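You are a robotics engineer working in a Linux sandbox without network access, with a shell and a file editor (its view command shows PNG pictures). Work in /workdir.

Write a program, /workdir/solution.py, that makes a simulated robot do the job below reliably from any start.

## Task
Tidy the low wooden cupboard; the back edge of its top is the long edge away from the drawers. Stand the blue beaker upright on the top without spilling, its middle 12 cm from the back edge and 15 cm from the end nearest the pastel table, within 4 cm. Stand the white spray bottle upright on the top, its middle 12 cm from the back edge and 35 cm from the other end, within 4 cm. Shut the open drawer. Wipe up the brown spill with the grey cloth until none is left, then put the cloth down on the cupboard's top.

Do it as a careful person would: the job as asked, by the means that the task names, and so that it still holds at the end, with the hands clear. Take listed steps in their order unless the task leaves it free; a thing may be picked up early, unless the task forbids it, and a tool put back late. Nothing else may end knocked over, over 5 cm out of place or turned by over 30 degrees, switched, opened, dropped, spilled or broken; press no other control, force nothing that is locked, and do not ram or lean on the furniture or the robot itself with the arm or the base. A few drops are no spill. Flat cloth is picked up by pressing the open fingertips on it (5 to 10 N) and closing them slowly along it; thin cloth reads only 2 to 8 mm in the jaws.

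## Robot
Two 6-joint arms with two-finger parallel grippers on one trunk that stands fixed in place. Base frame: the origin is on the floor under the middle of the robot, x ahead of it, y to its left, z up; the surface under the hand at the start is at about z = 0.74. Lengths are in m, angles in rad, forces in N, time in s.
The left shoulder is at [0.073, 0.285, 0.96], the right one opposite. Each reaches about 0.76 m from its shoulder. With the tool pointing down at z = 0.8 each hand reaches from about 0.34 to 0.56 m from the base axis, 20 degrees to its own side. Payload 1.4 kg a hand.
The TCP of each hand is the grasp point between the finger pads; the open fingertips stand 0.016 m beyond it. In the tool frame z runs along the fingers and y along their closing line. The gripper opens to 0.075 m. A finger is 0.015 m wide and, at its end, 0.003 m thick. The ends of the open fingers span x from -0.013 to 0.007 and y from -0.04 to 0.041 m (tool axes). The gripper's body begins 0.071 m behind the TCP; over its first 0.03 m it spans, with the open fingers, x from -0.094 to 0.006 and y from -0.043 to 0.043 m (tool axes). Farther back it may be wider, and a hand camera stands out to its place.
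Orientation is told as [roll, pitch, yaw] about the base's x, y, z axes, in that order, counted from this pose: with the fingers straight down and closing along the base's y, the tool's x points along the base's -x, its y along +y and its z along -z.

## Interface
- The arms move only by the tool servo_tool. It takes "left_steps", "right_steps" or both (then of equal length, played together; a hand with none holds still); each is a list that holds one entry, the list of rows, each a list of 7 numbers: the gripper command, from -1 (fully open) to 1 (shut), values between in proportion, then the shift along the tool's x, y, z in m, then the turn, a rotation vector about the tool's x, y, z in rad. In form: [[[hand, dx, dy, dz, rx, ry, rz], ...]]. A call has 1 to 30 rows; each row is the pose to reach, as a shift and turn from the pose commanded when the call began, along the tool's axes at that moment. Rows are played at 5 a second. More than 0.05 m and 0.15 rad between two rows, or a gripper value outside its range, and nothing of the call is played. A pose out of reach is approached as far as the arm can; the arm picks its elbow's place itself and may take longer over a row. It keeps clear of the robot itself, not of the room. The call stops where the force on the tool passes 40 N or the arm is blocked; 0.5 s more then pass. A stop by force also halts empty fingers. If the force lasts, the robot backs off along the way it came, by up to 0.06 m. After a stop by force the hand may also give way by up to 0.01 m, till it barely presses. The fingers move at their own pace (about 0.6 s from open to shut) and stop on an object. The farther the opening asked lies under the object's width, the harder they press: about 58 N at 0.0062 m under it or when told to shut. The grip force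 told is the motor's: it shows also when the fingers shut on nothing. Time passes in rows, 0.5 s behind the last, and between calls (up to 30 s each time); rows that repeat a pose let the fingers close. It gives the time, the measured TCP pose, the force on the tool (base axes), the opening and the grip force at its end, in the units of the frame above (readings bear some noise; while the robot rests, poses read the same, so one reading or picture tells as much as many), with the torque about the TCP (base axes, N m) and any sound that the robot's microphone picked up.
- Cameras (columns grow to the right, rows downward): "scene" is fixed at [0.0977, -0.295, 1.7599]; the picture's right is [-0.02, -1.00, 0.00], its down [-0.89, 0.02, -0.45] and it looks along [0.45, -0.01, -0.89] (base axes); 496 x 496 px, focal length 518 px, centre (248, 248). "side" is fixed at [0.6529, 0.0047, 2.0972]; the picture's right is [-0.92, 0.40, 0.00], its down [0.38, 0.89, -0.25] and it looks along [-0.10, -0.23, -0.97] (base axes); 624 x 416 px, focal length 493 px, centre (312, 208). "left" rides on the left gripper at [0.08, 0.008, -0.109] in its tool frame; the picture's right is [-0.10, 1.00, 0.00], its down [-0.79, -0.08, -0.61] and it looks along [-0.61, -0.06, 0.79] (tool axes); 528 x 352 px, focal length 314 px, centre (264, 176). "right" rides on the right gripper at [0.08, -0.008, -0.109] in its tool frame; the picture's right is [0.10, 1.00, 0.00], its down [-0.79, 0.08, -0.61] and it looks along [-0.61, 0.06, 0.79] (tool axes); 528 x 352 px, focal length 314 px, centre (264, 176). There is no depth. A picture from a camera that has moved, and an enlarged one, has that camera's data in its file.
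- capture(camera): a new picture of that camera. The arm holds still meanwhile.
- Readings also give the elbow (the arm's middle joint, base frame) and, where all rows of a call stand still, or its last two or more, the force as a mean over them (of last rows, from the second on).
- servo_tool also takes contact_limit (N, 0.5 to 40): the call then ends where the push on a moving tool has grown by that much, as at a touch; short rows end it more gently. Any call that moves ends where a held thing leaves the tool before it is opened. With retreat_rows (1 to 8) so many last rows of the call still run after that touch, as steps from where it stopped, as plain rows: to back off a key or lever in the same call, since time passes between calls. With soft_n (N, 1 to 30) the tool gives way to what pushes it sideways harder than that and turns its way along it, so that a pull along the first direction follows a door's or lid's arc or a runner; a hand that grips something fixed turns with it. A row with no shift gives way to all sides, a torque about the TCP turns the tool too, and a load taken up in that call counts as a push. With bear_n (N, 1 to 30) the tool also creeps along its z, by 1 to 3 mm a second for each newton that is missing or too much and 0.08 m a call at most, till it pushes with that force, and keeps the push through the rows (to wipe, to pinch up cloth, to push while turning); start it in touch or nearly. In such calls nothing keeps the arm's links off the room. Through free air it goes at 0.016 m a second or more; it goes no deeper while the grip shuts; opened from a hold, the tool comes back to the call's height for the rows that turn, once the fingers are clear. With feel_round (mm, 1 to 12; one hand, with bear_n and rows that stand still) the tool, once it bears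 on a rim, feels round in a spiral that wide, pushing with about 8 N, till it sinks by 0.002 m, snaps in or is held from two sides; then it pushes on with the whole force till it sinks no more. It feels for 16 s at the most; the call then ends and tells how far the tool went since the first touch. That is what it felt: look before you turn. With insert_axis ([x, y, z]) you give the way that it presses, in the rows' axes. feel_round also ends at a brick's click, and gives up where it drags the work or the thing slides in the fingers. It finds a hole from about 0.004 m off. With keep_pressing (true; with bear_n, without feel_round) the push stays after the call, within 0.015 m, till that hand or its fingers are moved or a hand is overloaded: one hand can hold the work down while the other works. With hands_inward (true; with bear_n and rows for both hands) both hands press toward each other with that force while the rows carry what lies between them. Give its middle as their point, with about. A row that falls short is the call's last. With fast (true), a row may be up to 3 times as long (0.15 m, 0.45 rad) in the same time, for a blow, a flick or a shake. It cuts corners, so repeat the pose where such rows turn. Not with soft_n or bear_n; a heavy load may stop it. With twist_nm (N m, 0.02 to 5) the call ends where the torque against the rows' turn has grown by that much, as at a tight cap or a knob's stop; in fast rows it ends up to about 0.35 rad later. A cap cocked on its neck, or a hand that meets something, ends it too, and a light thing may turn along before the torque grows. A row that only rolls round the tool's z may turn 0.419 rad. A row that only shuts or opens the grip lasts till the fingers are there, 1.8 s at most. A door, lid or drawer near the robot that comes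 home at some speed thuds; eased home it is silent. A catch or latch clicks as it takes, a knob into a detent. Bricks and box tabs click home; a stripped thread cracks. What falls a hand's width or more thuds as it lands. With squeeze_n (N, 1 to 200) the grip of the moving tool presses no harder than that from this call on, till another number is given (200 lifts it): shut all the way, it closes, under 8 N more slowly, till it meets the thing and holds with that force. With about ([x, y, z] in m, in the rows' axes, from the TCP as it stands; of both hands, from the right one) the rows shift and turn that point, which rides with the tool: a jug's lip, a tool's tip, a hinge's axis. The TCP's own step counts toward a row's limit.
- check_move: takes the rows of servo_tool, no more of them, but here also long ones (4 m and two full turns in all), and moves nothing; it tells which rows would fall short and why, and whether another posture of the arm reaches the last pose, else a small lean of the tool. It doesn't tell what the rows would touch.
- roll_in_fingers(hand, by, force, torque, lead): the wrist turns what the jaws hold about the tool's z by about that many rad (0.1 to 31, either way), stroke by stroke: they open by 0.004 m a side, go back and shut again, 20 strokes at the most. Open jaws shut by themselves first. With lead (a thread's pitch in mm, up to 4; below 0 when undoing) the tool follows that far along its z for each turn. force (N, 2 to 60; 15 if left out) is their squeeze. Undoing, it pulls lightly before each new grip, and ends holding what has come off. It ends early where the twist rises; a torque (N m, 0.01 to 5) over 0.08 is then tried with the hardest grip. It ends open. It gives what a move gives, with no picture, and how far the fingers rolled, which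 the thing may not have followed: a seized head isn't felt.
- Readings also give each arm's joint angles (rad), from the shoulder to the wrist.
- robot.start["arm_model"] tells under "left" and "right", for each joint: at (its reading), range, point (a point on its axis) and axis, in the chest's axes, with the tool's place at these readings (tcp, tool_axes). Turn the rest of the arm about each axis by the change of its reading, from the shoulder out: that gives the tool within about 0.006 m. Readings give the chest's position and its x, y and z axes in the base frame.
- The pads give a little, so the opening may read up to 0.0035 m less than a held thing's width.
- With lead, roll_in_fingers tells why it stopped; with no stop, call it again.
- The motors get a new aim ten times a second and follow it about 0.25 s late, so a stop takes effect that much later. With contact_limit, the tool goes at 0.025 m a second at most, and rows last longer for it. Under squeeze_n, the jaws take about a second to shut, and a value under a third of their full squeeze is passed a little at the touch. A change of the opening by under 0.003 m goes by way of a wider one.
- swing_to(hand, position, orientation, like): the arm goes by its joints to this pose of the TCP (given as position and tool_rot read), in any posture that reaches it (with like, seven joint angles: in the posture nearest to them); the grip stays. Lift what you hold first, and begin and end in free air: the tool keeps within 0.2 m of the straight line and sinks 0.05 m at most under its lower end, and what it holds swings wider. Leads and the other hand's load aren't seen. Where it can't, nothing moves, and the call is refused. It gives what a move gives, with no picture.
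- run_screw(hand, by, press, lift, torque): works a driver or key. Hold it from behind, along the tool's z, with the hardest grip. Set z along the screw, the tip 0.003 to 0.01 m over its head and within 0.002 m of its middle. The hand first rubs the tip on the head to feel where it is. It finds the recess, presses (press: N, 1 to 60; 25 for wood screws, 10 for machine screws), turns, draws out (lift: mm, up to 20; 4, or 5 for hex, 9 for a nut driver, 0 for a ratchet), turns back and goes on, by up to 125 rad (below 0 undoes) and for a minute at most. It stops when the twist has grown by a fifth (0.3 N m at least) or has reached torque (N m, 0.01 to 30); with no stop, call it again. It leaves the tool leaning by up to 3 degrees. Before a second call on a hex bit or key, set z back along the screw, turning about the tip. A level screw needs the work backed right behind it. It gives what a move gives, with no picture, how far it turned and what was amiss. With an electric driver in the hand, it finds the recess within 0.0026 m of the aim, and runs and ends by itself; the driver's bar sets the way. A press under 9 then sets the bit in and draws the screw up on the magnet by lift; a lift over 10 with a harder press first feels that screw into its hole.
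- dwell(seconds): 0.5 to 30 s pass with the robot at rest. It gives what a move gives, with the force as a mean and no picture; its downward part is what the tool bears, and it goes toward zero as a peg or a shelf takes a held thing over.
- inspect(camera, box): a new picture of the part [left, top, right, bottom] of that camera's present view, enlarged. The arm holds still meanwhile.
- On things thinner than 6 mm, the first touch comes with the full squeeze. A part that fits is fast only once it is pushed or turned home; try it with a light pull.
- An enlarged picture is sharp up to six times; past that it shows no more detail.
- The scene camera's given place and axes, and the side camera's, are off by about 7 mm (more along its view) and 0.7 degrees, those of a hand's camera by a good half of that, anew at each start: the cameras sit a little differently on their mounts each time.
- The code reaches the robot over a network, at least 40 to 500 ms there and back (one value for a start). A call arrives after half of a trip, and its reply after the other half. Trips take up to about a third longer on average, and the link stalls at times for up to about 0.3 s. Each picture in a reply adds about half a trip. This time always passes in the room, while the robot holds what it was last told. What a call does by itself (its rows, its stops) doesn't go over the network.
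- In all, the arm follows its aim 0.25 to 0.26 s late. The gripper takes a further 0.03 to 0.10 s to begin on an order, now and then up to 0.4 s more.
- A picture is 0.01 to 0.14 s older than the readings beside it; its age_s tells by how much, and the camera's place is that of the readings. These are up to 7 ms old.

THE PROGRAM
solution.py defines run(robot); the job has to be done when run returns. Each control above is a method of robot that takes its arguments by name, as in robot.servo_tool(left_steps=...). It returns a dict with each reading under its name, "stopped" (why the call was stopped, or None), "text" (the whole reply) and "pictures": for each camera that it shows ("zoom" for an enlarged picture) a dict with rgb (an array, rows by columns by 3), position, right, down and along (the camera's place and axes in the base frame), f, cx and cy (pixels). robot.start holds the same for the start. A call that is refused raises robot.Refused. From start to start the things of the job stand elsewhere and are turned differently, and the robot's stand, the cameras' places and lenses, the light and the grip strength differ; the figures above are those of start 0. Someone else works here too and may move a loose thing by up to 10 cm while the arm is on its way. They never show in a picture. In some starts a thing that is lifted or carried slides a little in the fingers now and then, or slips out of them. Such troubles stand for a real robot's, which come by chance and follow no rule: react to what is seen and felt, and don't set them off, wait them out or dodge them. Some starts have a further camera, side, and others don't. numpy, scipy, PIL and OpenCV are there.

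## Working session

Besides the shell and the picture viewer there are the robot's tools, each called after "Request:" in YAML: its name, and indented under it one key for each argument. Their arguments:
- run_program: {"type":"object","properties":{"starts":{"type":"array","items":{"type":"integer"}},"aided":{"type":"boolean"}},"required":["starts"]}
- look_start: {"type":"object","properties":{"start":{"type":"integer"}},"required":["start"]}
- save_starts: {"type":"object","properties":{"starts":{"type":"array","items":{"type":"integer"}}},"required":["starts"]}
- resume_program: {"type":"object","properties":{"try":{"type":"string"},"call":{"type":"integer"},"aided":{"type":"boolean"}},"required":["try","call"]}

Start 0 reads:
time: 0.0
left_position: [0.2715, -0.0024, 0.9878]
left_tool_rot: [-0.009, 0.002, -0.005]
left_force: [-0.5, 0.1, -0.1]
left_moment: [-0.03, -0.04, 0.03]
left_finger_gap: 0.0751
left_grip_force: 0.1
left_joint angles: [0.867, 0.494, 0.0, 1.175, 1.466, 1.564, 0.862]
left_elbow: [0.1516, 0.189, 1.1931]
right_position: [0.1592, -0.5459, 1.0184]
right_tool_rot: [-0.011, 0.009, 0.0]
right_force: [-0.5, 0.3, 0.0]
right_moment: [0.02, -0.01, 0.01]
right_finger_gap: 0.0749
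right_grip_force: 0.2
right_joint angles: [-1.037, 0.052, 0.0, 1.621, 1.464, 1.583, -1.037]
right_elbow: [0.0768, -0.3275, 1.222]
chest position: [-0.0, -0.0001, 0.9601]
chest axes: [[1.0, 0.0, 0.0], [0.0, 1.0, 0.0], [0.0, 0.0, 1.0]]
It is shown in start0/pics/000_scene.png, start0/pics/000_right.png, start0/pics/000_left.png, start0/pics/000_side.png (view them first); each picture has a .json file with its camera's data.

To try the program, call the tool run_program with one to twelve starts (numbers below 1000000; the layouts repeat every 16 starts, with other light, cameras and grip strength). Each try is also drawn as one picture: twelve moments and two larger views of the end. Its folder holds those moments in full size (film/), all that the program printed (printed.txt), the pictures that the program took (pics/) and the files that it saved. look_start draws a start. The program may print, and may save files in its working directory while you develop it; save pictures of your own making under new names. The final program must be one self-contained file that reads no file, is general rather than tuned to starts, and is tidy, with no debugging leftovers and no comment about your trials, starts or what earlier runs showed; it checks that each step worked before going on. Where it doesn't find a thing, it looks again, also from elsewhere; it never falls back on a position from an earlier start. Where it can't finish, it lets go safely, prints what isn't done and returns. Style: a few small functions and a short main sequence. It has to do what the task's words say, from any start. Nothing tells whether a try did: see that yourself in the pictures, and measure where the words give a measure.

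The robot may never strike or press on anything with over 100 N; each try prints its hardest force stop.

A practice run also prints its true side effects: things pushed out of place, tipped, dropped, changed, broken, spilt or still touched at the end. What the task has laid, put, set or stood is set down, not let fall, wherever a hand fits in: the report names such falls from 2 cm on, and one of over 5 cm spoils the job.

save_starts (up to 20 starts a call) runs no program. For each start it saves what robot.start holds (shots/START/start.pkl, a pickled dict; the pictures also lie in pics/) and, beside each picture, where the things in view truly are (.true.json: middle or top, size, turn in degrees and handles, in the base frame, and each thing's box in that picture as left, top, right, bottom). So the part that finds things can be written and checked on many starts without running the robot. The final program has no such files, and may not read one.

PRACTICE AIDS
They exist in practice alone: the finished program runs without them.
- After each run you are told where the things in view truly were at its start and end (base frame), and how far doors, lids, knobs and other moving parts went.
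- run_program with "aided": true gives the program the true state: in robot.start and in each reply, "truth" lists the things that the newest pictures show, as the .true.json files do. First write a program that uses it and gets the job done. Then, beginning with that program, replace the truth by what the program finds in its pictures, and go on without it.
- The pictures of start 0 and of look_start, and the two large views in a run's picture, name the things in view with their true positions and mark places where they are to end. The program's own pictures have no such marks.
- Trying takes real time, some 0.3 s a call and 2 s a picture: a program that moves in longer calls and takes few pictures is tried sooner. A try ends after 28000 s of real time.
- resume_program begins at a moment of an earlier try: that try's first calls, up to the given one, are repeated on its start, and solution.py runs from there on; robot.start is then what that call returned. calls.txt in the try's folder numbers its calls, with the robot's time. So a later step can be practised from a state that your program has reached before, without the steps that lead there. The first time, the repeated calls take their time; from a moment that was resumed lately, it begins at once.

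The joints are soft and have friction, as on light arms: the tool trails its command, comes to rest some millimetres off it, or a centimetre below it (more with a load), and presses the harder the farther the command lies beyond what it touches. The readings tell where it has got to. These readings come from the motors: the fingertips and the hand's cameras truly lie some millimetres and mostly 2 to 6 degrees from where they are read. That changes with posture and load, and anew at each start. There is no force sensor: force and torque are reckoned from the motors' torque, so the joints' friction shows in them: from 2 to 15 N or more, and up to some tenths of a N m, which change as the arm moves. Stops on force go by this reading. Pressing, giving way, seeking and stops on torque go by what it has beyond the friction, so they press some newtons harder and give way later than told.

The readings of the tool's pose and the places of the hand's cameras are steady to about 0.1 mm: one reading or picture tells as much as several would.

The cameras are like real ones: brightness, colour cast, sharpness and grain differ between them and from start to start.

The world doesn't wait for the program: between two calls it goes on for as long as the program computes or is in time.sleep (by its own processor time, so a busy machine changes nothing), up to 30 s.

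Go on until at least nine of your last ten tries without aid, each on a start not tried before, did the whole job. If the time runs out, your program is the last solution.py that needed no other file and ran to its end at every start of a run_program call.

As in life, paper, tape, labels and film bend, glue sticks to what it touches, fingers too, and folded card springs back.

```bash
cd /workdir; ls -laR . | head -50; cat start0/pics/*.json; nproc; free -g; python3 -V; pip list 2>/dev/null
```

```text
.:
total 16
drwxr-xr-x  4 agent agent 4096 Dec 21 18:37 .
drwxr-xr-x 22 root  root  4096 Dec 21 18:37 ..
drwxr-xr-x  2 agent agent 4096 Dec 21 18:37 pics
drwxr-xr-x  3 agent agent 4096 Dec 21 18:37 start0

./pics:
total 8
drwxr-xr-x 2 agent agent 4096 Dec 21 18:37 .
drwxr-xr-x 4 agent agent 4096 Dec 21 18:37 ..

./start0:
total 12
drwxr-xr-x 3 agent agent 4096 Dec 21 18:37 .
drwxr-xr-x 4 agent agent 4096 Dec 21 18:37 ..
drwxr-xr-x 2 agent agent 4096 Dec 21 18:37 pics

./start0/pics:
total 1268
drwxr-xr-x 2 agent agent   4096 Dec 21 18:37 .
drwxr-xr-x 3 agent agent   4096 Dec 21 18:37 ..
-rw-r--r-- 1 agent agent    199 Jan  1  1970 000_left.json
-rw-r--r-- 1 agent agent 255877 Jan  1  1970 000_left.png
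-rw-r--r-- 1 agent agent    200 Jan  1  1970 000_right.json
-rw-r--r-- 1 agent agent 246261 Jan  1  1970 000_right.png
-rw-r--r-- 1 agent agent    198 Jan  1  1970 000_scene.json
-rw-r--r-- 1 agent agent 363166 Jan  1  1970 000_scene.png
-rw-r--r-- 1 agent agent    197 Jan  1  1970 000_side.json
-rw-r--r-- 1 agent agent 397399 Jan  1  1970 000_side.png
{"position": [0.1909, 0.0071, 1.097], "right": [0.1046, 0.9945, -0.0087], "down": [0.7865, -0.0773, 0.6127], "along": [0.6086, -0.0709, -0.7903], "f": 313.6, "cx": 264.0, "cy": 176.0, "age_s": 0.055}{"position": [0.0801, -0.5527, 1.1283], "right": [-0.0956, 0.9954, -0.0096], "down": [0.7918, 0.0819, 0.6053], "along": [0.6033, 0.0502, -0.7959], "f": 313.6, "cx": 264.0, "cy": 176.0, "age_s": 0.041}{"position": [0.0977, -0.295, 1.7599], "right": [-0.0178, -0.9998, 0.0], "down": [-0.8941, 0.0159, -0.4477], "along": [0.4476, -0.008, -0.8942], "f": 518.2, "cx": 248.0, "cy": 248.0, "age_s": 0.056}{"position": [0.6529, 0.0047, 2.0972], "right": [-0.9179, 0.3969, 0.0], "down": [0.3841, 0.8883, -0.2517], "along": [-0.0999, -0.231, -0.9678], "f": 493.3, "cx": 312.0, "cy": 208.0, "age_s": 0.094}2
               total        used        free      shared  buff/cache   available
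Mem:               3           0           3           0           0           3
Swap:              0           0           0
Python 3.13.15
```

View /workdir/start0/pics/000_scene.png

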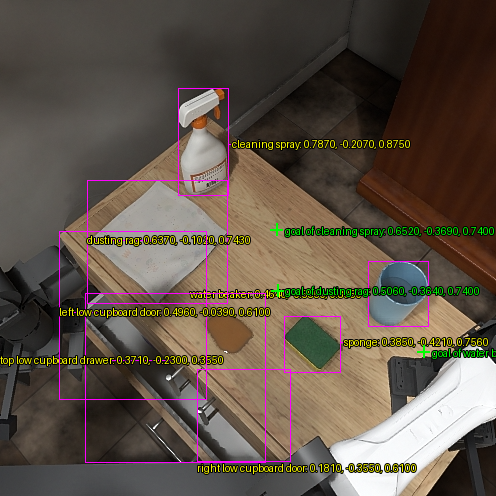

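View /workdir/start0/pics/000_side.png

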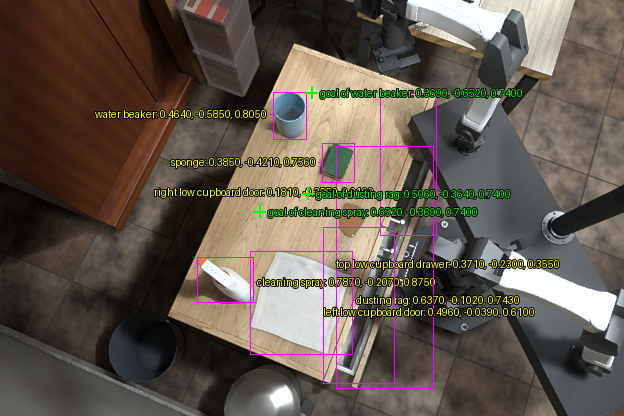

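View /workdir/start0/pics/000_left.png

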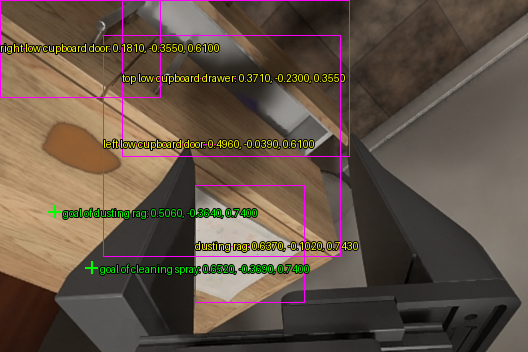

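View /workdir/start0/pics/000_right.png

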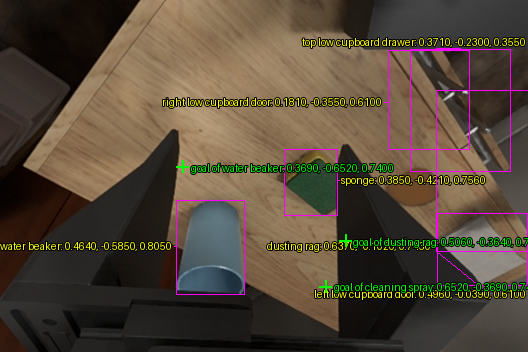

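Request:
save_starts:
  starts: [0,1,2,3,4,5,6,7,8,9,10,11,12,13,14,15]

```text
shots/0: start.pkl, pics/000_scene.true.json, pics/000_right.true.json, pics/000_left.true.json, pics/000_side.true.json
shots/1: start.pkl, pics/000_scene.true.json, pics/000_right.true.json, pics/000_left.true.json, pics/000_side.true.json
shots/2: start.pkl, pics/000_scene.true.json, pics/000_right.true.json, pics/000_left.true.json, pics/000_side.true.json
shots/3: start.pkl, pics/000_scene.true.json, pics/000_right.true.json, pics/000_left.true.json, pics/000_side.true.json
shots/4: start.pkl, pics/000_scene.true.json, pics/000_right.true.json, pics/000_left.true.json, pics/000_side.true.json
shots/5: start.pkl, pics/000_scene.true.json, pics/000_right.true.json, pics/000_left.true.json, pics/000_side.true.json
shots/6: start.pkl, pics/000_scene.true.json, pics/000_right.true.json, pics/000_left.true.json, pics/000_side.true.json
shots/7: start.pkl, pics/000_scene.true.json, pics/000_right.true.json, pics/000_left.true.json, pics/000_side.true.json
shots/8: start.pkl, pics/000_scene.true.json, pics/000_right.true.json, pics/000_left.true.json, pics/000_side.true.json
shots/9: start.pkl, pics/000_scene.true.json, pics/000_right.true.json, pics/000_left.true.json, pics/000_side.true.json
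shots/10: start.pkl, pics/000_scene.true.json, pics/000_right.true.json, pics/000_left.true.json, pics/000_side.true.json
shots/11: start.pkl, pics/000_scene.true.json, pics/000_right.true.json, pics/000_left.true.json, pics/000_side.true.json
shots/12: start.pkl, pics/000_scene.true.json, pics/000_right.true.json, pics/000_left.true.json, pics/000_side.true.json
shots/13: start.pkl, pics/000_scene.true.json, pics/000_right.true.json, pics/000_left.true.json, pics/000_side.true.json
shots/14: start.pkl, pics/000_scene.true.json, pics/000_right.true.json, pics/000_left.true.json, pics/000_side.true.json
shots/15: start.pkl, pics/000_scene.true.json, pics/000_right.true.json, pics/000_left.true.json, pics/000_side.true.json
```

```bash
cd /workdir; python3 -c "
import numpy, scipy, cv2, PIL
print(numpy.__version__, scipy.__version__, cv2.__version__, PIL.__version__)
try:
    import matplotlib; print(matplotlib.__version__)
except Exception as e: print(e)
"; ls -R shots | head -40
```

```text
2.3.5 1.16.1 4.12.0 12.3.0
No module named 'matplotlib'
shots:
0
1
10
11
12
13
14
15
2
3
4
5
6
7
8
9

shots/0:
pics
start.pkl

shots/0/pics:
000_left.json
000_left.png
000_left.true.json
000_right.json
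000_right.png
000_right.true.json
000_scene.json
000_scene.png
000_scene.true.json
000_side.json
000_side.png
000_side.true.json

shots/1:
pics
start.pkl
```

```bash
cd /workdir; cat shots/0/pics/000_scene.true.json; echo; python3 -c "
import pickle
s=pickle.load(open('shots/0/start.pkl','rb'))
for k,v in s.items():
    if k=='pictures':
        for c,p in v.items(): print(c,{a:(b.shape if hasattr(b,'shape') and a=='rgb' else b) for a,b in p.items()})
    else: print(k,repr(v))
"
```

```text
{"time_s": 0.0, "things": [{"name": "water beaker", "centre": [0.464, -0.585, 0.805], "size": [0.09, 0.088, 0.13], "yaw": 99.0, "tilt": 0, "foot_top_z": [0.74, 0.87], "box": [368, 261, 428, 326]}, {"name": "low cupboard top", "top": [0.506, -0.364, 0.74], "size": [0.89, 0.44], "yaw": -135.0}, {"name": "cleaning spray", "centre": [0.787, -0.207, 0.875], "size": [0.111, 0.058, 0.27], "yaw": 121.0, "tilt": 0, "foot_top_z": [0.74, 1.01], "box": [178, 88, 228, 195]}, {"name": "top low cupboard drawer", "centre": [0.371, -0.23, 0.355], "handles": [[0.235, -0.093, 0.38]], "moves": "slides", "axis": [-0.71, 0.71, 0.0], "now": 0.1, "shut_open": [0.0, 0.365], "box": [85, 293, 265, 462]}, {"name": "dusting rag", "centre": [0.637, -0.102, 0.743], "corners": [[0.646, -0.253, 0.743], [0.79, -0.09, 0.744], [0.625, 0.057, 0.743], [0.481, -0.107, 0.743]], "top_z": 0.745, "box": [87, 180, 227, 303]}, {"name": "sponge", "centre": [0.385, -0.421, 0.756], "corners": [[0.375, -0.474, 0.743], [0.438, -0.41, 0.743], [0.396, -0.368, 0.743], [0.333, -0.431, 0.769]], "top_z": 0.772, "box": [284, 316, 340, 372]}, {"name": "left low cupboard door", "centre": [0.496, -0.039, 0.61], "handles": [[0.338, -0.131, 0.61]], "moves": "turns", "axis": [0.0, 0.0, -1.0], "pivot": [0.649, 0.126, 0.61], "now": 0.0, "shut_open":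 [0.0, 108.0], "box": [59, 231, 206, 399]}, {"name": "right low cupboard door", "centre": [0.181, -0.355, 0.61], "handles": [[0.273, -0.197, 0.61]], "moves": "turns", "axis": [0.0, 0.0, 1.0], "pivot": [0.015, -0.508, 0.61], "now": 0.0, "shut_open": [0.0, 108.0], "box": [197, 369, 290, 461]}]}
stopped None
text 'time: 0.0\nleft_position: [0.2715, -0.0024, 0.9878]\nleft_tool_rot: [-0.009, 0.002, -0.005]\nleft_force: [-0.5, 0.1, -0.1]\nleft_moment: [-0.03, -0.04, 0.03]\nleft_finger_gap: 0.0751\nleft_grip_force: 0.1\nleft_joint angles: [0.867, 0.494, 0.0, 1.175, 1.466, 1.564, 0.862]\nleft_elbow: [0.1516, 0.189, 1.1931]\nright_position: [0.1592, -0.5459, 1.0184]\nright_tool_rot: [-0.011, 0.009, 0.0]\nright_force: [-0.5, 0.3, 0.0]\nright_moment: [0.02, -0.01, 0.01]\nright_finger_gap: 0.0749\nright_grip_force: 0.2\nright_joint angles: [-1.037, 0.052, 0.0, 1.621, 1.464, 1.583, -1.037]\nright_elbow: [0.0768, -0.3275, 1.222]\nchest position: [-0.0, -0.0001, 0.9601]\nchest axes: [[1.0, 0.0, 0.0], [0.0, 1.0, 0.0], [0.0, 0.0, 1.0]]'
time 0.0
left_position [0.2715, -0.0024, 0.9878]
left_tool_rot [-0.009, 0.002, -0.005]
left_force [-0.5, 0.1, -0.1]
left_moment [-0.03, -0.04, 0.03]
left_finger_gap 0.0751
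left_grip_force 0.1
left_joint angles [0.867, 0.494, 0.0, 1.175, 1.466, 1.564, 0.862]
left_elbow [0.1516, 0.189, 1.1931]
right_position [0.1592, -0.5459, 1.0184]
right_tool_rot [-0.011, 0.009, 0.0]
right_force [-0.5, 0.3, 0.0]
right_moment [0.02, -0.01, 0.01]
right_finger_gap 0.0749
right_grip_force 0.2
right_joint angles [-1.037, 0.052, 0.0, 1.621, 1.464, 1.583, -1.037]
right_elbow [0.0768, -0.3275, 1.222]
chest position [-0.0, -0.0001, 0.9601]
chest axes [[1.0, 0.0, 0.0], [0.0, 1.0, 0.0], [0.0, 0.0, 1.0]]
scene {'position': array([ 0.0977, -0.295 ,  1.7599]), 'right': array([-0.0178, -0.9998,  0.    ]), 'down': array([-0.8941,  0.0159, -0.4477]), 'along': array([ 0.4476, -0.008 , -0.8942]), 'f': 518.2, 'cx': 248.0, 'cy': 248.0, 'age_s': 0.056, 'rgb': (496, 496, 3)}
right {'position': array([ 0.0801, -0.5527,  1.1283]), 'right': array([-0.0956,  0.9954, -0.0096]), 'down': array([0.7918, 0.0819, 0.6053]), 'along': array([ 0.6033,  0.0502, -0.7959]), 'f': 313.6, 'cx': 264.0, 'cy': 176.0, 'age_s': 0.041, 'rgb': (352, 528, 3)}
left {'position': array([0.1909, 0.0071, 1.097 ]), 'right': array([ 0.1046,  0.9945, -0.0087]), 'down': array([ 0.7865, -0.0773,  0.6127]), 'along': array([ 0.6086, -0.0709, -0.7903]), 'f': 313.6, 'cx': 264.0, 'cy': 176.0, 'age_s': 0.055, 'rgb': (352, 528, 3)}
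side {'position': array([0.6529, 0.0047, 2.0972]), 'right': array([-0.9179,  0.3969,  0.    ]), 'down': array([ 0.3841,  0.8883, -0.2517]), 'along': array([-0.0999, -0.231 , -0.9678]), 'f': 493.3, 'cx': 312.0, 'cy': 208.0, 'age_s': 0.094, 'rgb': (416, 624, 3)}
arm_model {'left': {'at': [0.86673, 0.49375, 0.0, 1.1753, 1.46695, 1.56434, 0.86202], 'range': [[-2.58309, 3.01942], [-1.53589, 2.05949], [0.0, 0.0], [0.03491, 3.05433], [-1.53589, 1.53589], [0.03491, 3.10669], [-2.05949, 2.05949]], 'point': [[0.06, 0.3, -0.0409], [0.0729, 0.2847, 0.0], [0.0729, 0.2847, 0.0], [0.1539, 0.1894, 0.2325], [0.3155, -0.001, 0.2681], [0.3414, -0.0314, 0.1944], [0.3158, -0.0016, 0.1588]], 'axis': [[0.0, 0.0, -1.0], [0.7623, 0.6473, 0.0], [0.0, 0.0, 0.0], [0.7623, 0.6473, 0.0], [0.7623, 0.6473, 0.0], [0.6473, -0.7622, 0.0056], [0.0013, 0.0085, 1.0]], 'slides': [False, False, False, False, False, False, False], 'tcp': [0.2716, -0.0025, 0.0279], 'tool_axes': [[-1.0, 0.0048, 0.0012], [0.0048, 1.0, -0.0085], [-0.0013, -0.0085, -1.0]]}, 'right': {'at': [-1.03673, 0.05166, 0.0, 1.62176, 1.46398, 1.58319, -1.03707], 'range': [[-2.58309, 3.01942], [-1.53589, 2.05949], [0.0, 0.0], [0.03491, 3.05433], [-1.53589, 1.53589], [0.03491, 3.10669], [-2.05949, 2.05949]], 'point': [[0.06, -0.3, -0.0409], [0.0702, -0.3172, 0.0], [0.0702, -0.3172, 0.0], [0.0771, -0.3289, 0.2636], [0.2043, -0.544, 0.2982], [0.2246, -0.5783, 0.2244], [0.2042, -0.5446, 0.1889]], 'axis': [[0.0, 0.0, 1.0], [0.8607, 0.5091, 0.0], [0.0, 0.0, 0.0], [0.8607, 0.5091, 0.0], [0.8607, 0.5091, 0.0], [-0.5091, 0.8607, -0.0041], [-0.0086, -0.0098, -0.9999]], 'slides': [False, False, False, False, False, False, False], 'tcp': [0.1591, -0.5459, 0.0583], 'tool_axes': [[-1.0, -0.0004, 0.0086], [-0.0004, 1.0, -0.0098], [-0.0086, -0.0098, -0.9999]]}}
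```

```bash
cd /workdir; mkdir -p dev; cat > dev/mont.py <<'E'
import pickle, numpy as np, cv2, sys
def load(i): return pickle.load(open(f'/workdir/shots/{i}/start.pkl','rb'))
if __name__=='__main__':
    cam=sys.argv[1]; ids=[int(a) for a in sys.argv[3:]]
    ims=[]
    for i in ids:
        s=load(i)
        if cam not in s['pictures']: continue
        im=np.ascontiguousarray(s['pictures'][cam]['rgb'][:,:,::-1])
        cv2.putText(im,str(i),(5,20),0,0.7,(0,255,255),2)
        ims.append(im)
    H=max(i.shape[0] for i in ims);W=max(i.shape[1] for i in ims)
    ims=[np.pad(i,((0,H-i.shape[0]),(0,W-i.shape[1]),(0,0))) for i in ims]
    n=4 if cam=='scene' else 3
    while len(ims)%n: ims.append(ims[0]*0)
    cv2.imwrite(sys.argv[2],np.vstack([np.hstack(ims[k:k+n]) for k in range(0,len(ims),n)]))
E
python3 dev/mont.py scene dev/m1.png 0 1 2 3 4 5 6 7; python3 dev/mont.py scene dev/m2.png 8 9 10 11 12 13 14 15; python3 dev/mont.py side dev/m3.png 0 1 2 3 4 5 6 7 8
```

```text
(no output)
```

View /workdir/dev/m1.png

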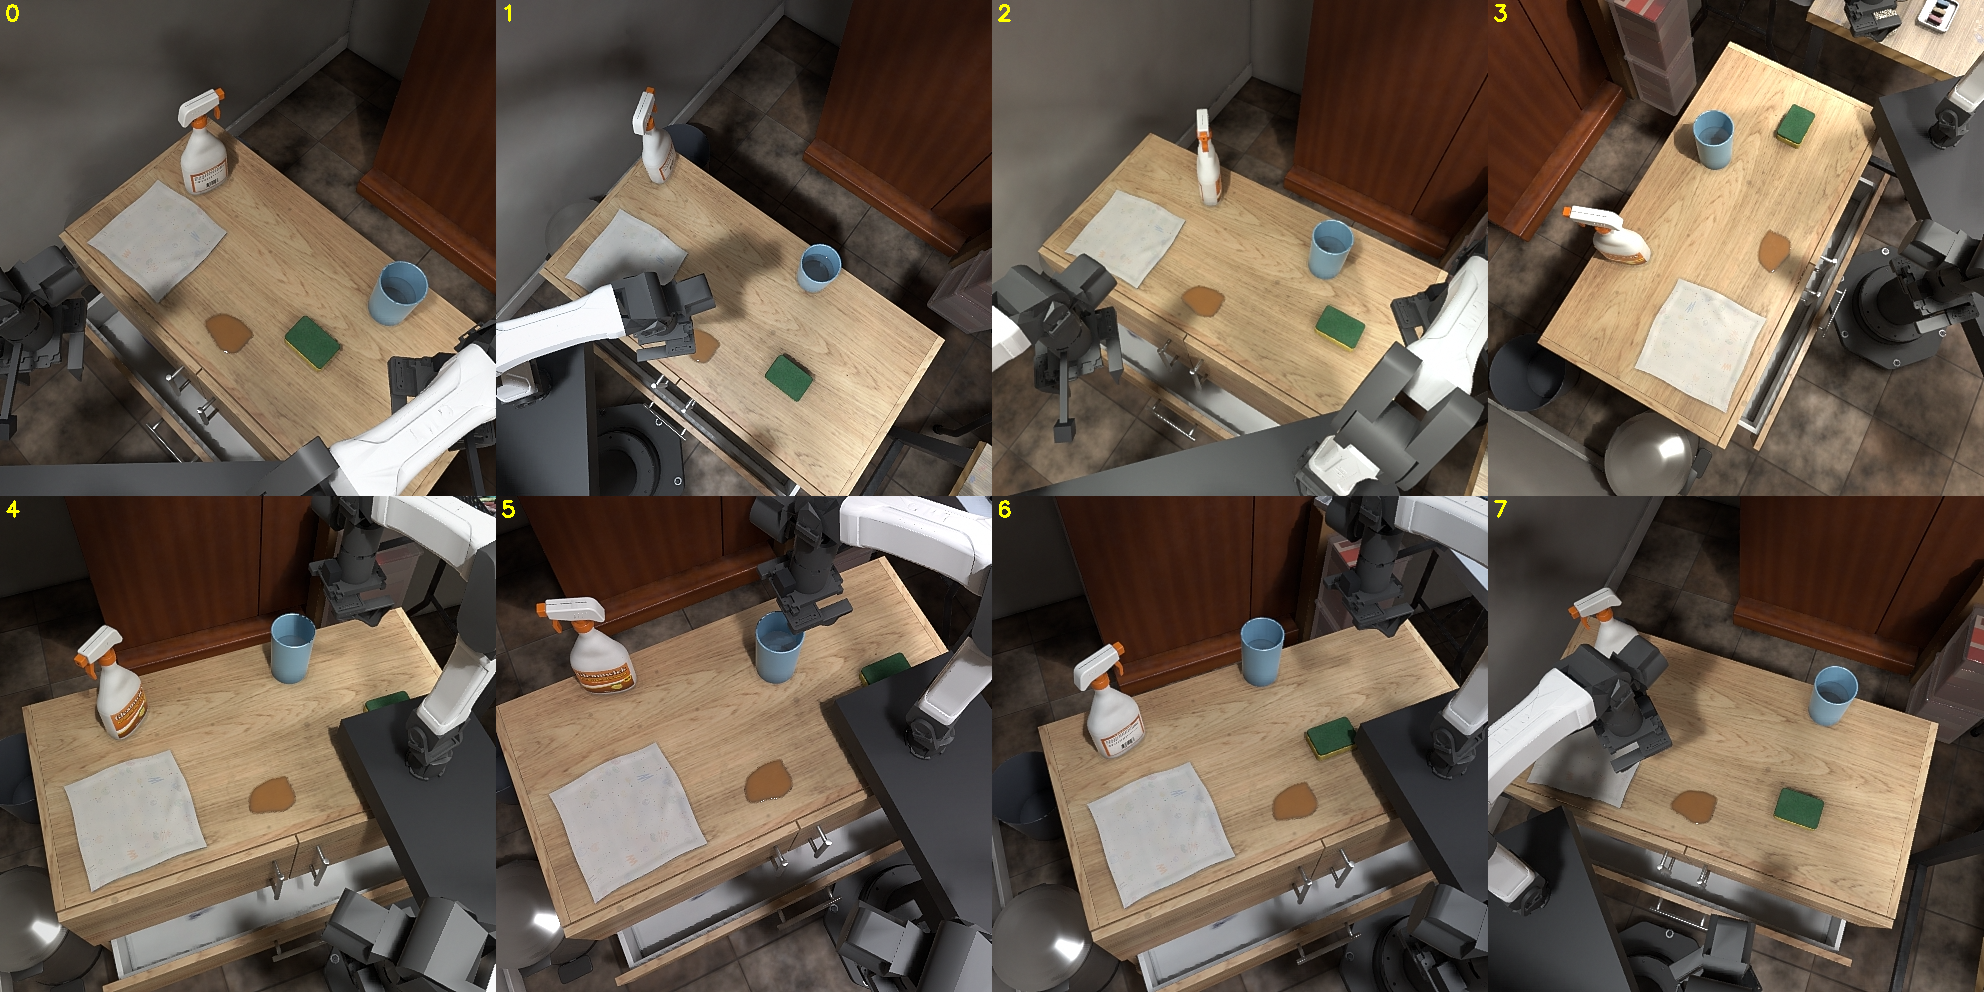

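View /workdir/dev/m2.png

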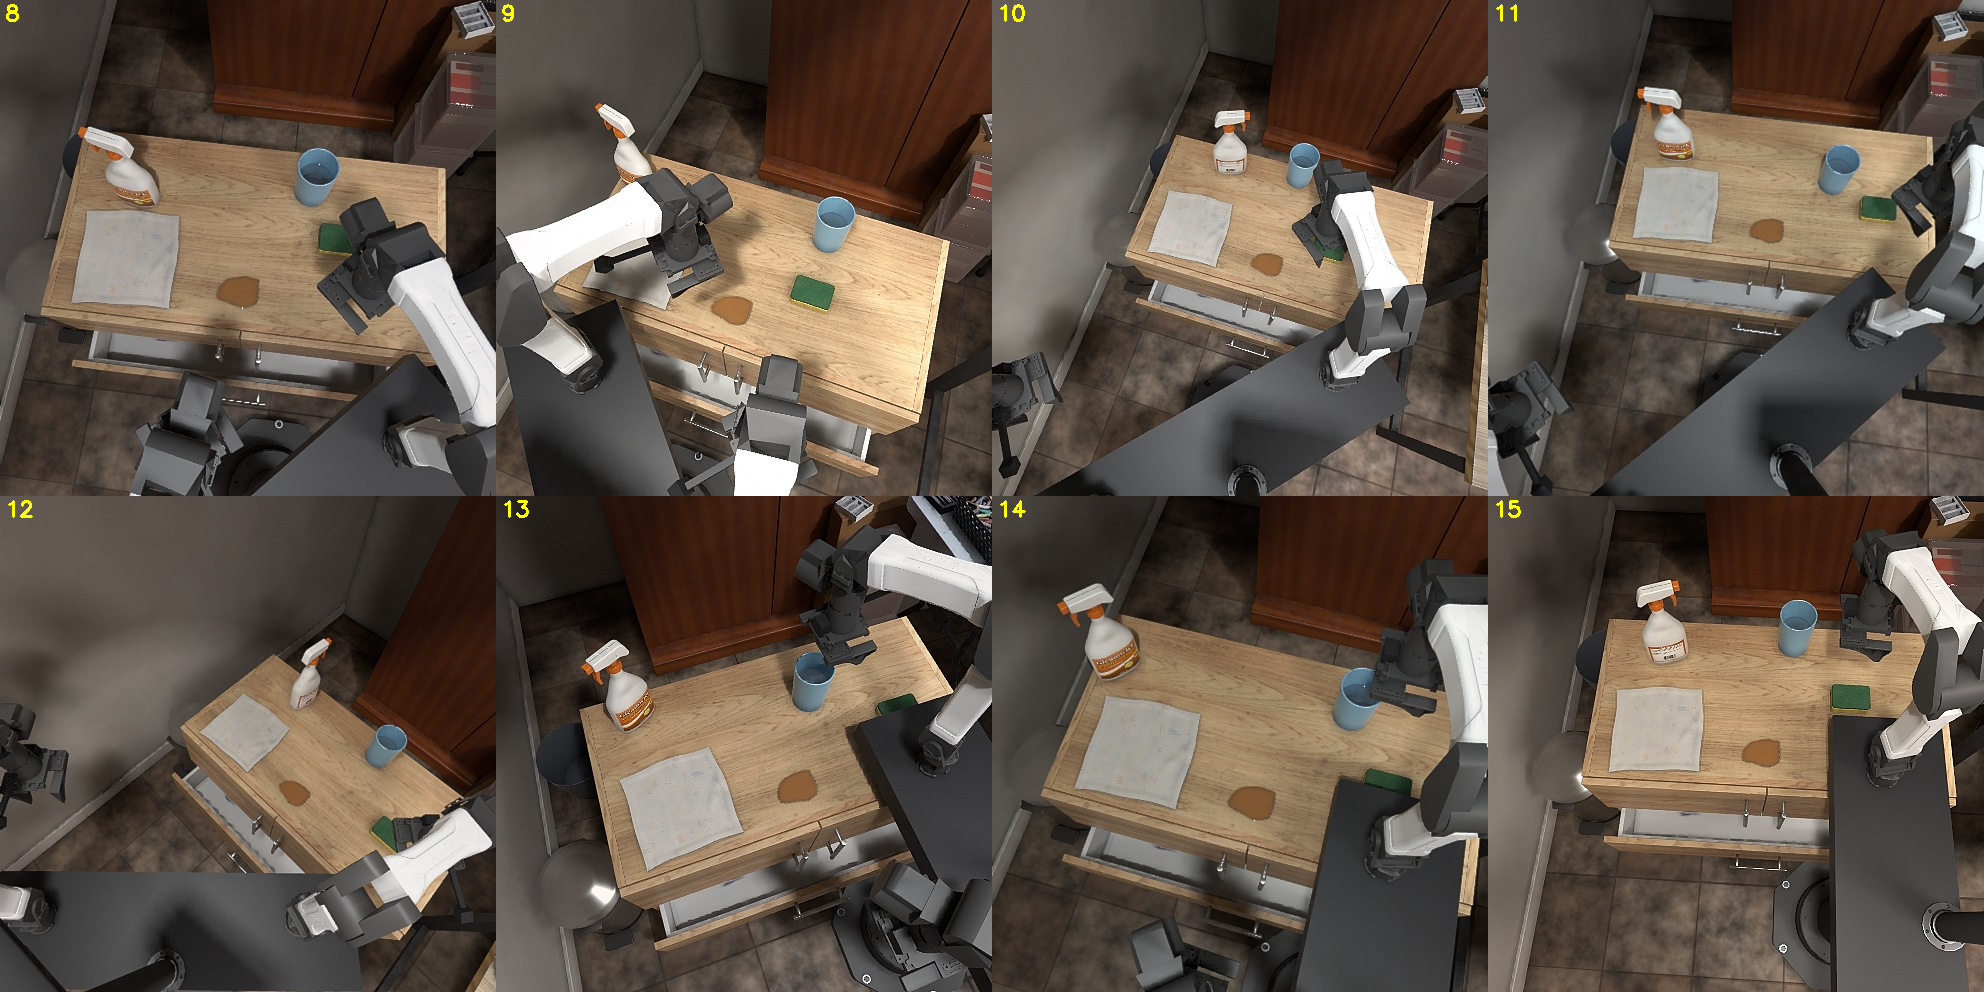

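```bash
cd /workdir; cat > dev/truth.py <<'E'
import json,glob,pickle,numpy as np
def truth(i):
    T={}
    for f in sorted(glob.glob(f'/workdir/shots/{i}/pics/*.true.json')):
        for t in json.load(open(f))['things']: T.setdefault(t['name'],t)
    return T
def frame(T):
    c=T['low cupboard top']; a=np.array(T['top low cupboard drawer']['axis']); a/=np.linalg.norm(a)
    yaw=np.radians(c['yaw']); u=np.array([np.cos(yaw),np.sin(yaw),0])
    v=np.cross([0,0,1],u)
    if v@a>0: v=-v;u=-u   # v points to back, u to the right
    return np.array(c['top']),u,v
if __name__=='__main__':
  np.set_printoptions(precision=3,suppress=True,linewidth=200)
  for i in range(16):
    T=truth(i); s=pickle.load(open(f'/workdir/shots/{i}/start.pkl','rb'))
    o,u,v=frame(T)
    L=lambda p:np.array([(np.array(p)-o)@u,(np.array(p)-o)@v,p[2]])
    print('==',i,'top',o,T['low cupboard top']['size'],T['low cupboard top']['yaw'],'robot in cup',L([0,0,0]),'chest',s['chest position'], 'cams',list(s['pictures']))
    print('   hands',s['left_position'],s['left_tool_rot'],s['right_position'],s['right_tool_rot'], 'Lsh',L([.06,.3,0]),'Rsh',L([.06,-.3,0]))
    for n,t in T.items():
        if n in('water beaker','cleaning spray'): print('  ',n,t['centre'],L(t['centre']),t['size'],t['yaw'])
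        elif 'drawer' in n: print('  ',n,t['centre'],t['handles'],L(t['handles'][0]),t['now'])
        elif n in('dusting rag','sponge'): print('  ',n,t['centre'],L(t['centre']))
        elif 'cupboard' not in n: print('  ',n,t)
E
python3 dev/truth.py
```

```text
== 0 top [ 0.506 -0.364  0.74 ] [0.89, 0.44] -135.0 robot in cup [ 0.1   -0.615  0.   ] chest [-0.0, -0.0001, 0.9601] cams ['scene', 'right', 'left', 'side']
   hands [0.2715, -0.0024, 0.9878] [-0.009, 0.002, -0.005] [0.1592, -0.5459, 1.0184] [-0.011, 0.009, 0.0] Lsh [-0.154 -0.785  0.   ] Rsh [ 0.27  -0.361  0.   ]
   water beaker [0.464, -0.585, 0.805] [0.186 0.127 0.805] [0.09, 0.088, 0.13] 99.0
   cleaning spray [0.787, -0.207, 0.875] [-0.31   0.088  0.875] [0.111, 0.058, 0.27] 121.0
   top low cupboard drawer [0.371, -0.23, 0.355] [[0.235, -0.093, 0.38]] [-0.    -0.383  0.38 ] 0.1
   dusting rag [0.637, -0.102, 0.743] [-0.278 -0.093  0.743]
   sponge [0.385, -0.421, 0.756] [ 0.126 -0.045  0.756]
== 1 top [0.506 0.435 0.74 ] [0.89, 0.44] -45.0 robot in cup [-0.05  -0.665  0.   ] chest [0.0, 0.0001, 0.96] cams ['scene', 'right', 'left', 'side']
   hands [0.3214, 0.3672, 0.9863] [0.002, -0.005, -0.012] [0.2734, 0.0138, 0.9885] [0.021, -0.009, 0.004] Lsh [-0.22  -0.411  0.   ] Rsh [ 0.204 -0.835  0.   ]
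   water beaker [0.697, 0.473, 0.805] [0.108 0.162 0.805] [0.09, 0.088, 0.13] 16.0
   cleaning spray [0.355, 0.828, 0.875] [-0.385  0.171  0.875] [0.111, 0.058, 0.27] -115.0
   top low cupboard drawer [0.371, 0.301, 0.355] [[0.235, 0.164, 0.38]] [-0.    -0.383  0.38 ] 0.1
   dusting rag [0.243, 0.566, 0.743] [-0.279 -0.093  0.743]
   sponge [0.595, 0.241, 0.756] [ 0.2   -0.074  0.756]
== 2 top [ 0.576 -0.293  0.74 ] [0.89, 0.44] -135.0 robot in cup [ 0.2   -0.614  0.   ] chest [-0.0001, 0.0, 0.9601] cams ['scene', 'right', 'left', 'side']
   hands [0.2734, 0.0147, 0.9874] [-0.002, -0.007, -0.002] [0.1762, -0.5368, 0.9854] [-0.009, 0.007, 0.0] Lsh [-0.054 -0.784  0.   ] Rsh [ 0.37 -0.36  0.  ]
   water beaker [0.509, -0.489, 0.805] [0.186 0.091 0.805] [0.09, 0.088, 0.13] -16.0
   cleaning spray [0.794, -0.265, 0.875] [-0.174  0.134  0.875] [0.111, 0.058, 0.27] -9.0
   top low cupboard drawer [0.442, -0.159, 0.355] [[0.305, -0.023, 0.38]] [ 0.001 -0.383  0.38 ] 0.1
   dusting rag [0.708, -0.031, 0.743] [-0.279 -0.092  0.743]
   lid {'name': 'lid', 'centre': [0.006, -0.701, 0.877], 'size': [0.09, 0.09, 0.025], 'yaw': -135.0, 'tilt': 0, 'foot_top_z': [0.864, 0.89]}
   sponge [0.342, -0.465, 0.756] [ 0.287 -0.044  0.756]
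   spare rice jar {'name': 'spare rice jar', 'centre': [0.006, -0.701, 0.807], 'size': [0.09, 0.09, 0.134], 'yaw': -135.0, 'tilt': 0, 'foot_top_z': [0.74, 0.874]}
   white dish {'name': 'white dish', 'centre': [-0.156, -0.693, 0.747], 'size': [0.11, 0.085, 0.014], 'yaw': -135.0, 'tilt': 0, 'foot_top_z': [0.74, 0.754]}
== 3 top [ 0.576 -0.293  0.74 ] [0.89, 0.44] -135.0 robot in cup [ 0.2   -0.614  0.   ] chest [0.0001, 0.0001, 0.9598] cams ['scene', 'right', 'left', 'side']
   hands [0.2728, 0.0202, 0.9871] [-0.002, -0.007, -0.003] [0.1762, -0.5296, 0.9852] [-0.007, 0.002, -0.004] Lsh [-0.054 -0.784  0.   ] Rsh [ 0.37 -0.36  0.  ]
   water beaker [0.549, -0.459, 0.805] [0.136 0.098 0.805] [0.09, 0.088, 0.13] -172.0
   cleaning spray [0.816, -0.276, 0.875] [-0.182  0.158  0.875] [0.111, 0.058, 0.27] 155.0
   top low cupboard drawer [0.442, -0.159, 0.355] [[0.305, -0.023, 0.38]] [ 0.001 -0.383  0.38 ] 0.1
   dusting rag [0.708, -0.031, 0.743] [-0.279 -0.092  0.743]
   lid {'name': 'lid', 'centre': [0.006, -0.701, 0.877], 'size': [0.09, 0.09, 0.025], 'yaw': -135.0, 'tilt': 0, 'foot_top_z': [0.864, 0.89]}
   sponge [0.337, -0.47, 0.756] [ 0.294 -0.044  0.756]
   spare rice jar {'name': 'spare rice jar', 'centre': [0.006, -0.701, 0.807], 'size': [0.09, 0.09, 0.134], 'yaw': -135.0, 'tilt': 0, 'foot_top_z': [0.74, 0.874]}
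   rice bath jar {'name': 'rice bath jar', 'centre': [-0.049, -0.813, 0.794], 'size': [0.11, 0.11, 0.109], 'yaw': -135.0, 'tilt': 0, 'foot_top_z': [0.74, 0.849]}
   grimy pastel {'name': 'grimy pastel', 'centre': [-0.134, -0.672, 0.751], 'size': [0.04, 0.014, 0.014], 'yaw': -49.0, 'tilt': 0, 'foot_top_z': [0.744, 0.758]}
   white dish {'name': 'white dish', 'centre': [-0.156, -0.693, 0.747], 'size': [0.11, 0.085, 0.014], 'yaw': -135.0, 'tilt': 0, 'foot_top_z': [0.74, 0.754]}
== 4 top [ 0.3   -0.515  0.74 ] [0.89, 0.44] -180.0 robot in cup [ 0.3   -0.515  0.   ] chest [0.0, 0.0001, 0.9599] cams ['scene', 'right', 'left', 'side']
   hands [0.2718, -0.0047, 0.9882] [-0.009, 0.002, -0.005] [0.0848, -0.5593, 1.0067] [-0.004, 0.002, -0.004] Lsh [ 0.24  -0.815  0.   ] Rsh [ 0.24  -0.215  0.   ]
   water beaker [0.174, -0.652, 0.805] [0.126 0.137 0.805] [0.09, 0.088, 0.13] 43.0
   cleaning spray [0.544, -0.632, 0.875] [-0.244  0.117  0.875] [0.111, 0.058, 0.27] -139.0
   top low cupboard drawer [0.3, -0.325, 0.355] [[0.3, -0.132, 0.38]] [-0.    -0.383  0.38 ] 0.1
   dusting rag [0.578, -0.422, 0.743] [-0.278 -0.093  0.743]
   sponge [0.017, -0.47, 0.756] [ 0.283 -0.045  0.756]
== 5 top [ 0.3   -0.515  0.74 ] [0.89, 0.44] -180.0 robot in cup [ 0.3   -0.515  0.   ] chest [0.0, -0.0, 0.96] cams ['scene', 'right', 'left', 'side']
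   hands [0.2744, -0.0404, 0.9874] [-0.028, -0.024, 0.0] [0.1565, -0.5425, 0.985] [-0.003, 0.005, -0.004] Lsh [ 0.24  -0.815  0.   ] Rsh [ 0.24  -0.215  0.   ]
   water beaker [0.194, -0.591, 0.805] [0.106 0.076 0.805] [0.09, 0.088, 0.13] -82.0
   cleaning spray [0.514, -0.697, 0.875] [-0.214  0.182  0.875] [0.111, 0.058, 0.27] 163.0
   top low cupboard drawer [0.3, -0.325, 0.355] [[0.3, -0.132, 0.38]] [-0.    -0.383  0.38 ] 0.1
   dusting rag [0.578, -0.422, 0.743] [-0.278 -0.093  0.743]
   sponge [0.005, -0.47, 0.756] [ 0.295 -0.045  0.756]
   cleaning spray trigger {'name': 'cleaning spray trigger', 'centre': [0.549, -0.708, 0.965], 'handles': [[0.556, -0.71, 0.96]], 'moves': 'turns', 'axis': [0.3, 0.95, 0.0], 'pivot': [0.545, -0.707, 0.988], 'now': -0.0, 'shut_open': [0.0, 20.0]}
== 6 top [ 0.3   -0.515  0.74 ] [0.89, 0.44] -180.0 robot in cup [ 0.3   -0.515  0.   ] chest [0.0001, 0.0, 0.96] cams ['scene', 'right', 'left', 'side']
   hands [0.2712, -0.0013, 0.9877] [-0.005, 0.003, -0.004] [0.0846, -0.558, 1.0143] [-0.005, 0.006, -0.003] Lsh [ 0.24  -0.815  0.   ] Rsh [ 0.24  -0.215  0.   ]
   water beaker [0.251, -0.696, 0.805] [0.049 0.181 0.805] [0.09, 0.088, 0.13] -136.0
   cleaning spray [0.59, -0.638, 0.875] [-0.29   0.123  0.875] [0.111, 0.058, 0.27] 19.0
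   top low cupboard drawer [0.3, -0.325, 0.355] [[0.3, -0.132, 0.38]] [-0.    -0.383  0.38 ] 0.1
   dusting rag [0.578, -0.422, 0.743] [-0.278 -0.093  0.743]
   sponge [0.185, -0.47, 0.756] [ 0.115 -0.045  0.756]
== 7 top [0.506 0.435 0.74 ] [0.89, 0.44] -45.0 robot in cup [-0.05  -0.665  0.   ] chest [0.0001, -0.0002, 0.96] cams ['scene', 'right', 'left', 'side']
   hands [0.3079, 0.4393, 0.9849] [-0.007, 0.0, 0.003] [0.2723, 0.0273, 0.987] [0.002, -0.007, 0.003] Lsh [-0.22  -0.411  0.   ] Rsh [ 0.204 -0.835  0.   ]
   water beaker [0.764, 0.42, 0.805] [0.193 0.172 0.805] [0.09, 0.088, 0.13] -134.0
   cleaning spray [0.387, 0.731, 0.875] [-0.293  0.125  0.875] [0.111, 0.058, 0.27] 9.0
   top low cupboard drawer [0.371, 0.301, 0.355] [[0.235, 0.164, 0.38]] [-0.    -0.383  0.38 ] 0.1
   dusting rag [0.243, 0.566, 0.743] [-0.279 -0.093  0.743]
   cleaning spray trigger {'name': 'cleaning spray trigger', 'centre': [0.351, 0.726, 0.965], 'handles': [[0.344, 0.725, 0.96]], 'moves': 'turns', 'axis': [0.16, -0.99, 0.0], 'pivot': [0.355, 0.726, 0.988], 'now': -0.0, 'shut_open': [0.0, 20.0]}
   sponge [0.592, 0.238, 0.756] [ 0.2   -0.078  0.756]
== 8 top [ 0.576 -0.364  0.74 ] [0.89, 0.44] -135.0 robot in cup [ 0.15  -0.665  0.   ] chest [-0.0003, -0.0001, 0.9601] cams ['scene', 'right', 'left', 'side']
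   hands [0.2731, -0.0146, 0.9879] [-0.002, -0.009, -0.004] [0.272, -0.3881, 0.986] [-0.007, -0.002, 0.01] Lsh [-0.105 -0.834  0.   ] Rsh [ 0.32 -0.41  0.  ]
   water beaker [0.575, -0.541, 0.805] [0.126 0.124 0.805] [0.09, 0.088, 0.13] 29.0
   cleaning spray [0.824, -0.208, 0.875] [-0.286  0.065  0.875] [0.111, 0.058, 0.27] -145.0
   top low cupboard drawer [0.442, -0.23, 0.355] [[0.305, -0.093, 0.38]] [-0.    -0.383  0.38 ] 0.1
   dusting rag [0.708, -0.102, 0.743] [-0.279 -0.092  0.743]
   sponge [0.437, -0.508, 0.756] [0.2   0.004 0.756]
== 9 top [0.505 0.435 0.74 ] [0.89, 0.44] -45.0 robot in cup [-0.049 -0.665  0.   ] chest [-0.0002, 0.0, 0.9599] cams ['scene', 'right', 'left', 'side']
   hands [0.2791, 0.3712, 0.986] [0.005, 0.0, -0.007] [0.2717, 0.0284, 0.9864] [0.0, -0.005, 0.005] Lsh [-0.219 -0.41   0.   ] Rsh [ 0.205 -0.834  0.   ]
   water beaker [0.698, 0.416, 0.805] [0.15  0.123 0.805] [0.09, 0.088, 0.13] -33.0
   cleaning spray [0.312, 0.791, 0.875] [-0.388  0.115  0.875] [0.111, 0.058, 0.27] -60.0
   top low cupboard drawer [0.371, 0.301, 0.355] [[0.235, 0.164, 0.38]] [ 0.001 -0.383  0.38 ] 0.1
   dusting rag [0.243, 0.566, 0.743] [-0.278 -0.093  0.743]
   sponge [0.583, 0.294, 0.756] [ 0.155 -0.045  0.756]
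== 10 top [ 0.506 -0.435  0.74 ] [0.89, 0.44] -135.0 robot in cup [ 0.05  -0.665  0.   ] chest [0.0, -0.0001, 0.9599] cams ['scene', 'right', 'left', 'side']
   hands [0.3069, 0.3004, 0.987] [-0.007, -0.005, 0.0] [0.3044, -0.4249, 0.9866] [-0.004, -0.011, -0.004] Lsh [-0.204 -0.835  0.   ] Rsh [ 0.22  -0.411  0.   ]
   water beaker [0.631, -0.565, 0.805] [0.004 0.18  0.805] [0.09, 0.088, 0.13] -62.0
   cleaning spray [0.772, -0.385, 0.875] [-0.223  0.153  0.875] [0.111, 0.058, 0.27] 63.0
   top low cupboard drawer [0.371, -0.301, 0.355] [[0.235, -0.164, 0.38]] [-0.    -0.383  0.38 ] 0.1
   dusting rag [0.637, -0.173, 0.743] [-0.278 -0.093  0.743]
   sponge [0.366, -0.511, 0.756] [ 0.153 -0.045  0.756]
== 11 top [ 0.506 -0.435  0.74 ] [0.89, 0.44] -135.0 robot in cup [ 0.05  -0.665  0.   ] chest [-0.0001, -0.0001, 0.9599] cams ['scene', 'right', 'left', 'side']
   hands [0.3056, 0.3, 0.9861] [-0.009, 0.0, -0.001] [0.1591, -0.5448, 0.9855] [-0.009, 0.007, -0.002] Lsh [-0.204 -0.835  0.   ] Rsh [ 0.22  -0.411  0.   ]
   water beaker [0.419, -0.567, 0.805] [0.155 0.032 0.805] [0.09, 0.088, 0.13] 52.0
   cleaning spray [0.772, -0.265, 0.875] [-0.308  0.068  0.875] [0.111, 0.058, 0.27] -132.0
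   top low cupboard drawer [0.371, -0.301, 0.355] [[0.235, -0.164, 0.38]] [-0.    -0.383  0.38 ] 0.1
   dusting rag [0.637, -0.173, 0.743] [-0.278 -0.093  0.743]
   sponge [0.273, -0.604, 0.756] [ 0.284 -0.045  0.756]
   lid {'name': 'lid', 'centre': [-0.065, -0.843, 0.877], 'size': [0.09, 0.09, 0.025], 'yaw': -135.0, 'tilt': 0, 'foot_top_z': [0.864, 0.89]}
   spare rice jar {'name': 'spare rice jar', 'centre': [-0.065, -0.843, 0.807], 'size': [0.09, 0.09, 0.134], 'yaw': -135.0, 'tilt': 0, 'foot_top_z': [0.74, 0.874]}
== 12 top [ 0.506 -0.435  0.74 ] [0.89, 0.44] -135.0 robot in cup [ 0.05  -0.665  0.   ] chest [0.0, 0.0002, 0.96] cams ['scene', 'right', 'left', 'side']
   hands [0.3059, 0.2979, 0.9868] [-0.007, -0.003, -0.01] [0.1592, -0.5458, 0.986] [-0.011, 0.009, -0.002] Lsh [-0.204 -0.835  0.   ] Rsh [ 0.22  -0.411  0.   ]
   water beaker [0.544, -0.605, 0.805] [0.093 0.147 0.805] [0.09, 0.088, 0.13] 112.0
   cleaning spray [0.767, -0.375, 0.875] [-0.227  0.142  0.875] [0.111, 0.058, 0.27] 128.0
   top low cupboard drawer [0.371, -0.301, 0.355] [[0.235, -0.164, 0.38]] [-0.    -0.383  0.38 ] 0.1
   dusting rag [0.637, -0.173, 0.743] [-0.278 -0.093  0.743]
   sponge [0.284, -0.593, 0.756] [ 0.269 -0.045  0.756]
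   lid {'name': 'lid', 'centre': [-0.065, -0.843, 0.877], 'size': [0.09, 0.09, 0.025], 'yaw': -135.0, 'tilt': 0, 'foot_top_z': [0.864, 0.89]}
   spare rice jar {'name': 'spare rice jar', 'centre': [-0.065, -0.843, 0.807], 'size': [0.09, 0.09, 0.134], 'yaw': -135.0, 'tilt': 0, 'foot_top_z': [0.74, 0.874]}
== 13 top [ 0.3   -0.515  0.74 ] [0.89, 0.44] 180.0 robot in cup [ 0.3   -0.515  0.   ] chest [0.0, 0.0001, 0.96] cams ['scene', 'right', 'left', 'side']
   hands [0.27, -0.0288, 0.9891] [-0.009, 0.002, -0.005] [0.1588, -0.5469, 0.9854] [-0.009, 0.005, -0.005] Lsh [ 0.24  -0.815  0.   ] Rsh [ 0.24  -0.215  0.   ]
   water beaker [0.203, -0.586, 0.805] [0.097 0.071 0.805] [0.09, 0.088, 0.13] -52.0
   cleaning spray [0.623, -0.674, 0.875] [-0.323  0.159  0.875] [0.111, 0.058, 0.27] -149.0
   top low cupboard drawer [0.3, -0.325, 0.355] [[0.3, -0.132, 0.38]] [ 0.    -0.383  0.38 ] 0.1
   dusting rag [0.578, -0.423, 0.743] [-0.278 -0.092  0.743]
   sponge [0.016, -0.47, 0.756] [ 0.284 -0.045  0.756]
== 14 top [ 0.3   -0.515  0.74 ] [0.89, 0.44] -180.0 robot in cup [ 0.3   -0.515  0.   ] chest [-0.0001, -0.0001, 0.96] cams ['scene', 'right', 'left', 'side']
   hands [0.2714, -0.0228, 0.9888] [-0.009, 0.0, -0.003] [0.0852, -0.554, 1.0191] [-0.005, 0.003, -0.004] Lsh [ 0.24  -0.815  0.   ] Rsh [ 0.24  -0.215  0.   ]
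   water beaker [0.157, -0.627, 0.805] [0.143 0.112 0.805] [0.09, 0.088, 0.13] 105.0
   cleaning spray [0.698, -0.602, 0.875] [-0.398  0.087  0.875] [0.111, 0.058, 0.27] -131.0
   top low cupboard drawer [0.3, -0.325, 0.355] [[0.3, -0.132, 0.38]] [-0.    -0.383  0.38 ] 0.1
   dusting rag [0.578, -0.422, 0.743] [-0.278 -0.093  0.743]
   sponge [0.055, -0.47, 0.756] [ 0.245 -0.045  0.756]
== 15 top [ 0.3   -0.515  0.74 ] [0.89, 0.44] 180.0 robot in cup [ 0.3   -0.515  0.   ] chest [-0.0, 0.0, 0.9601] cams ['scene', 'right', 'left', 'side']
   hands [0.305, 0.3001, 0.9854] [0.006, 0.002, -0.009] [0.084, -0.5591, 0.9855] [-0.004, 0.007, -0.002] Lsh [ 0.24  -0.815  0.   ] Rsh [ 0.24  -0.215  0.   ]
   water beaker [0.245, -0.687, 0.805] [0.055 0.172 0.805] [0.09, 0.088, 0.13] 91.0
   cleaning spray [0.571, -0.639, 0.875] [-0.271  0.124  0.875] [0.111, 0.058, 0.27] 17.0
   top low cupboard drawer [0.3, -0.325, 0.355] [[0.3, -0.132, 0.38]] [ 0.    -0.383  0.38 ] 0.1
   dusting rag [0.578, -0.423, 0.743] [-0.278 -0.092  0.743]
   sponge [0.1, -0.525, 0.756] [0.2   0.01  0.756]
```

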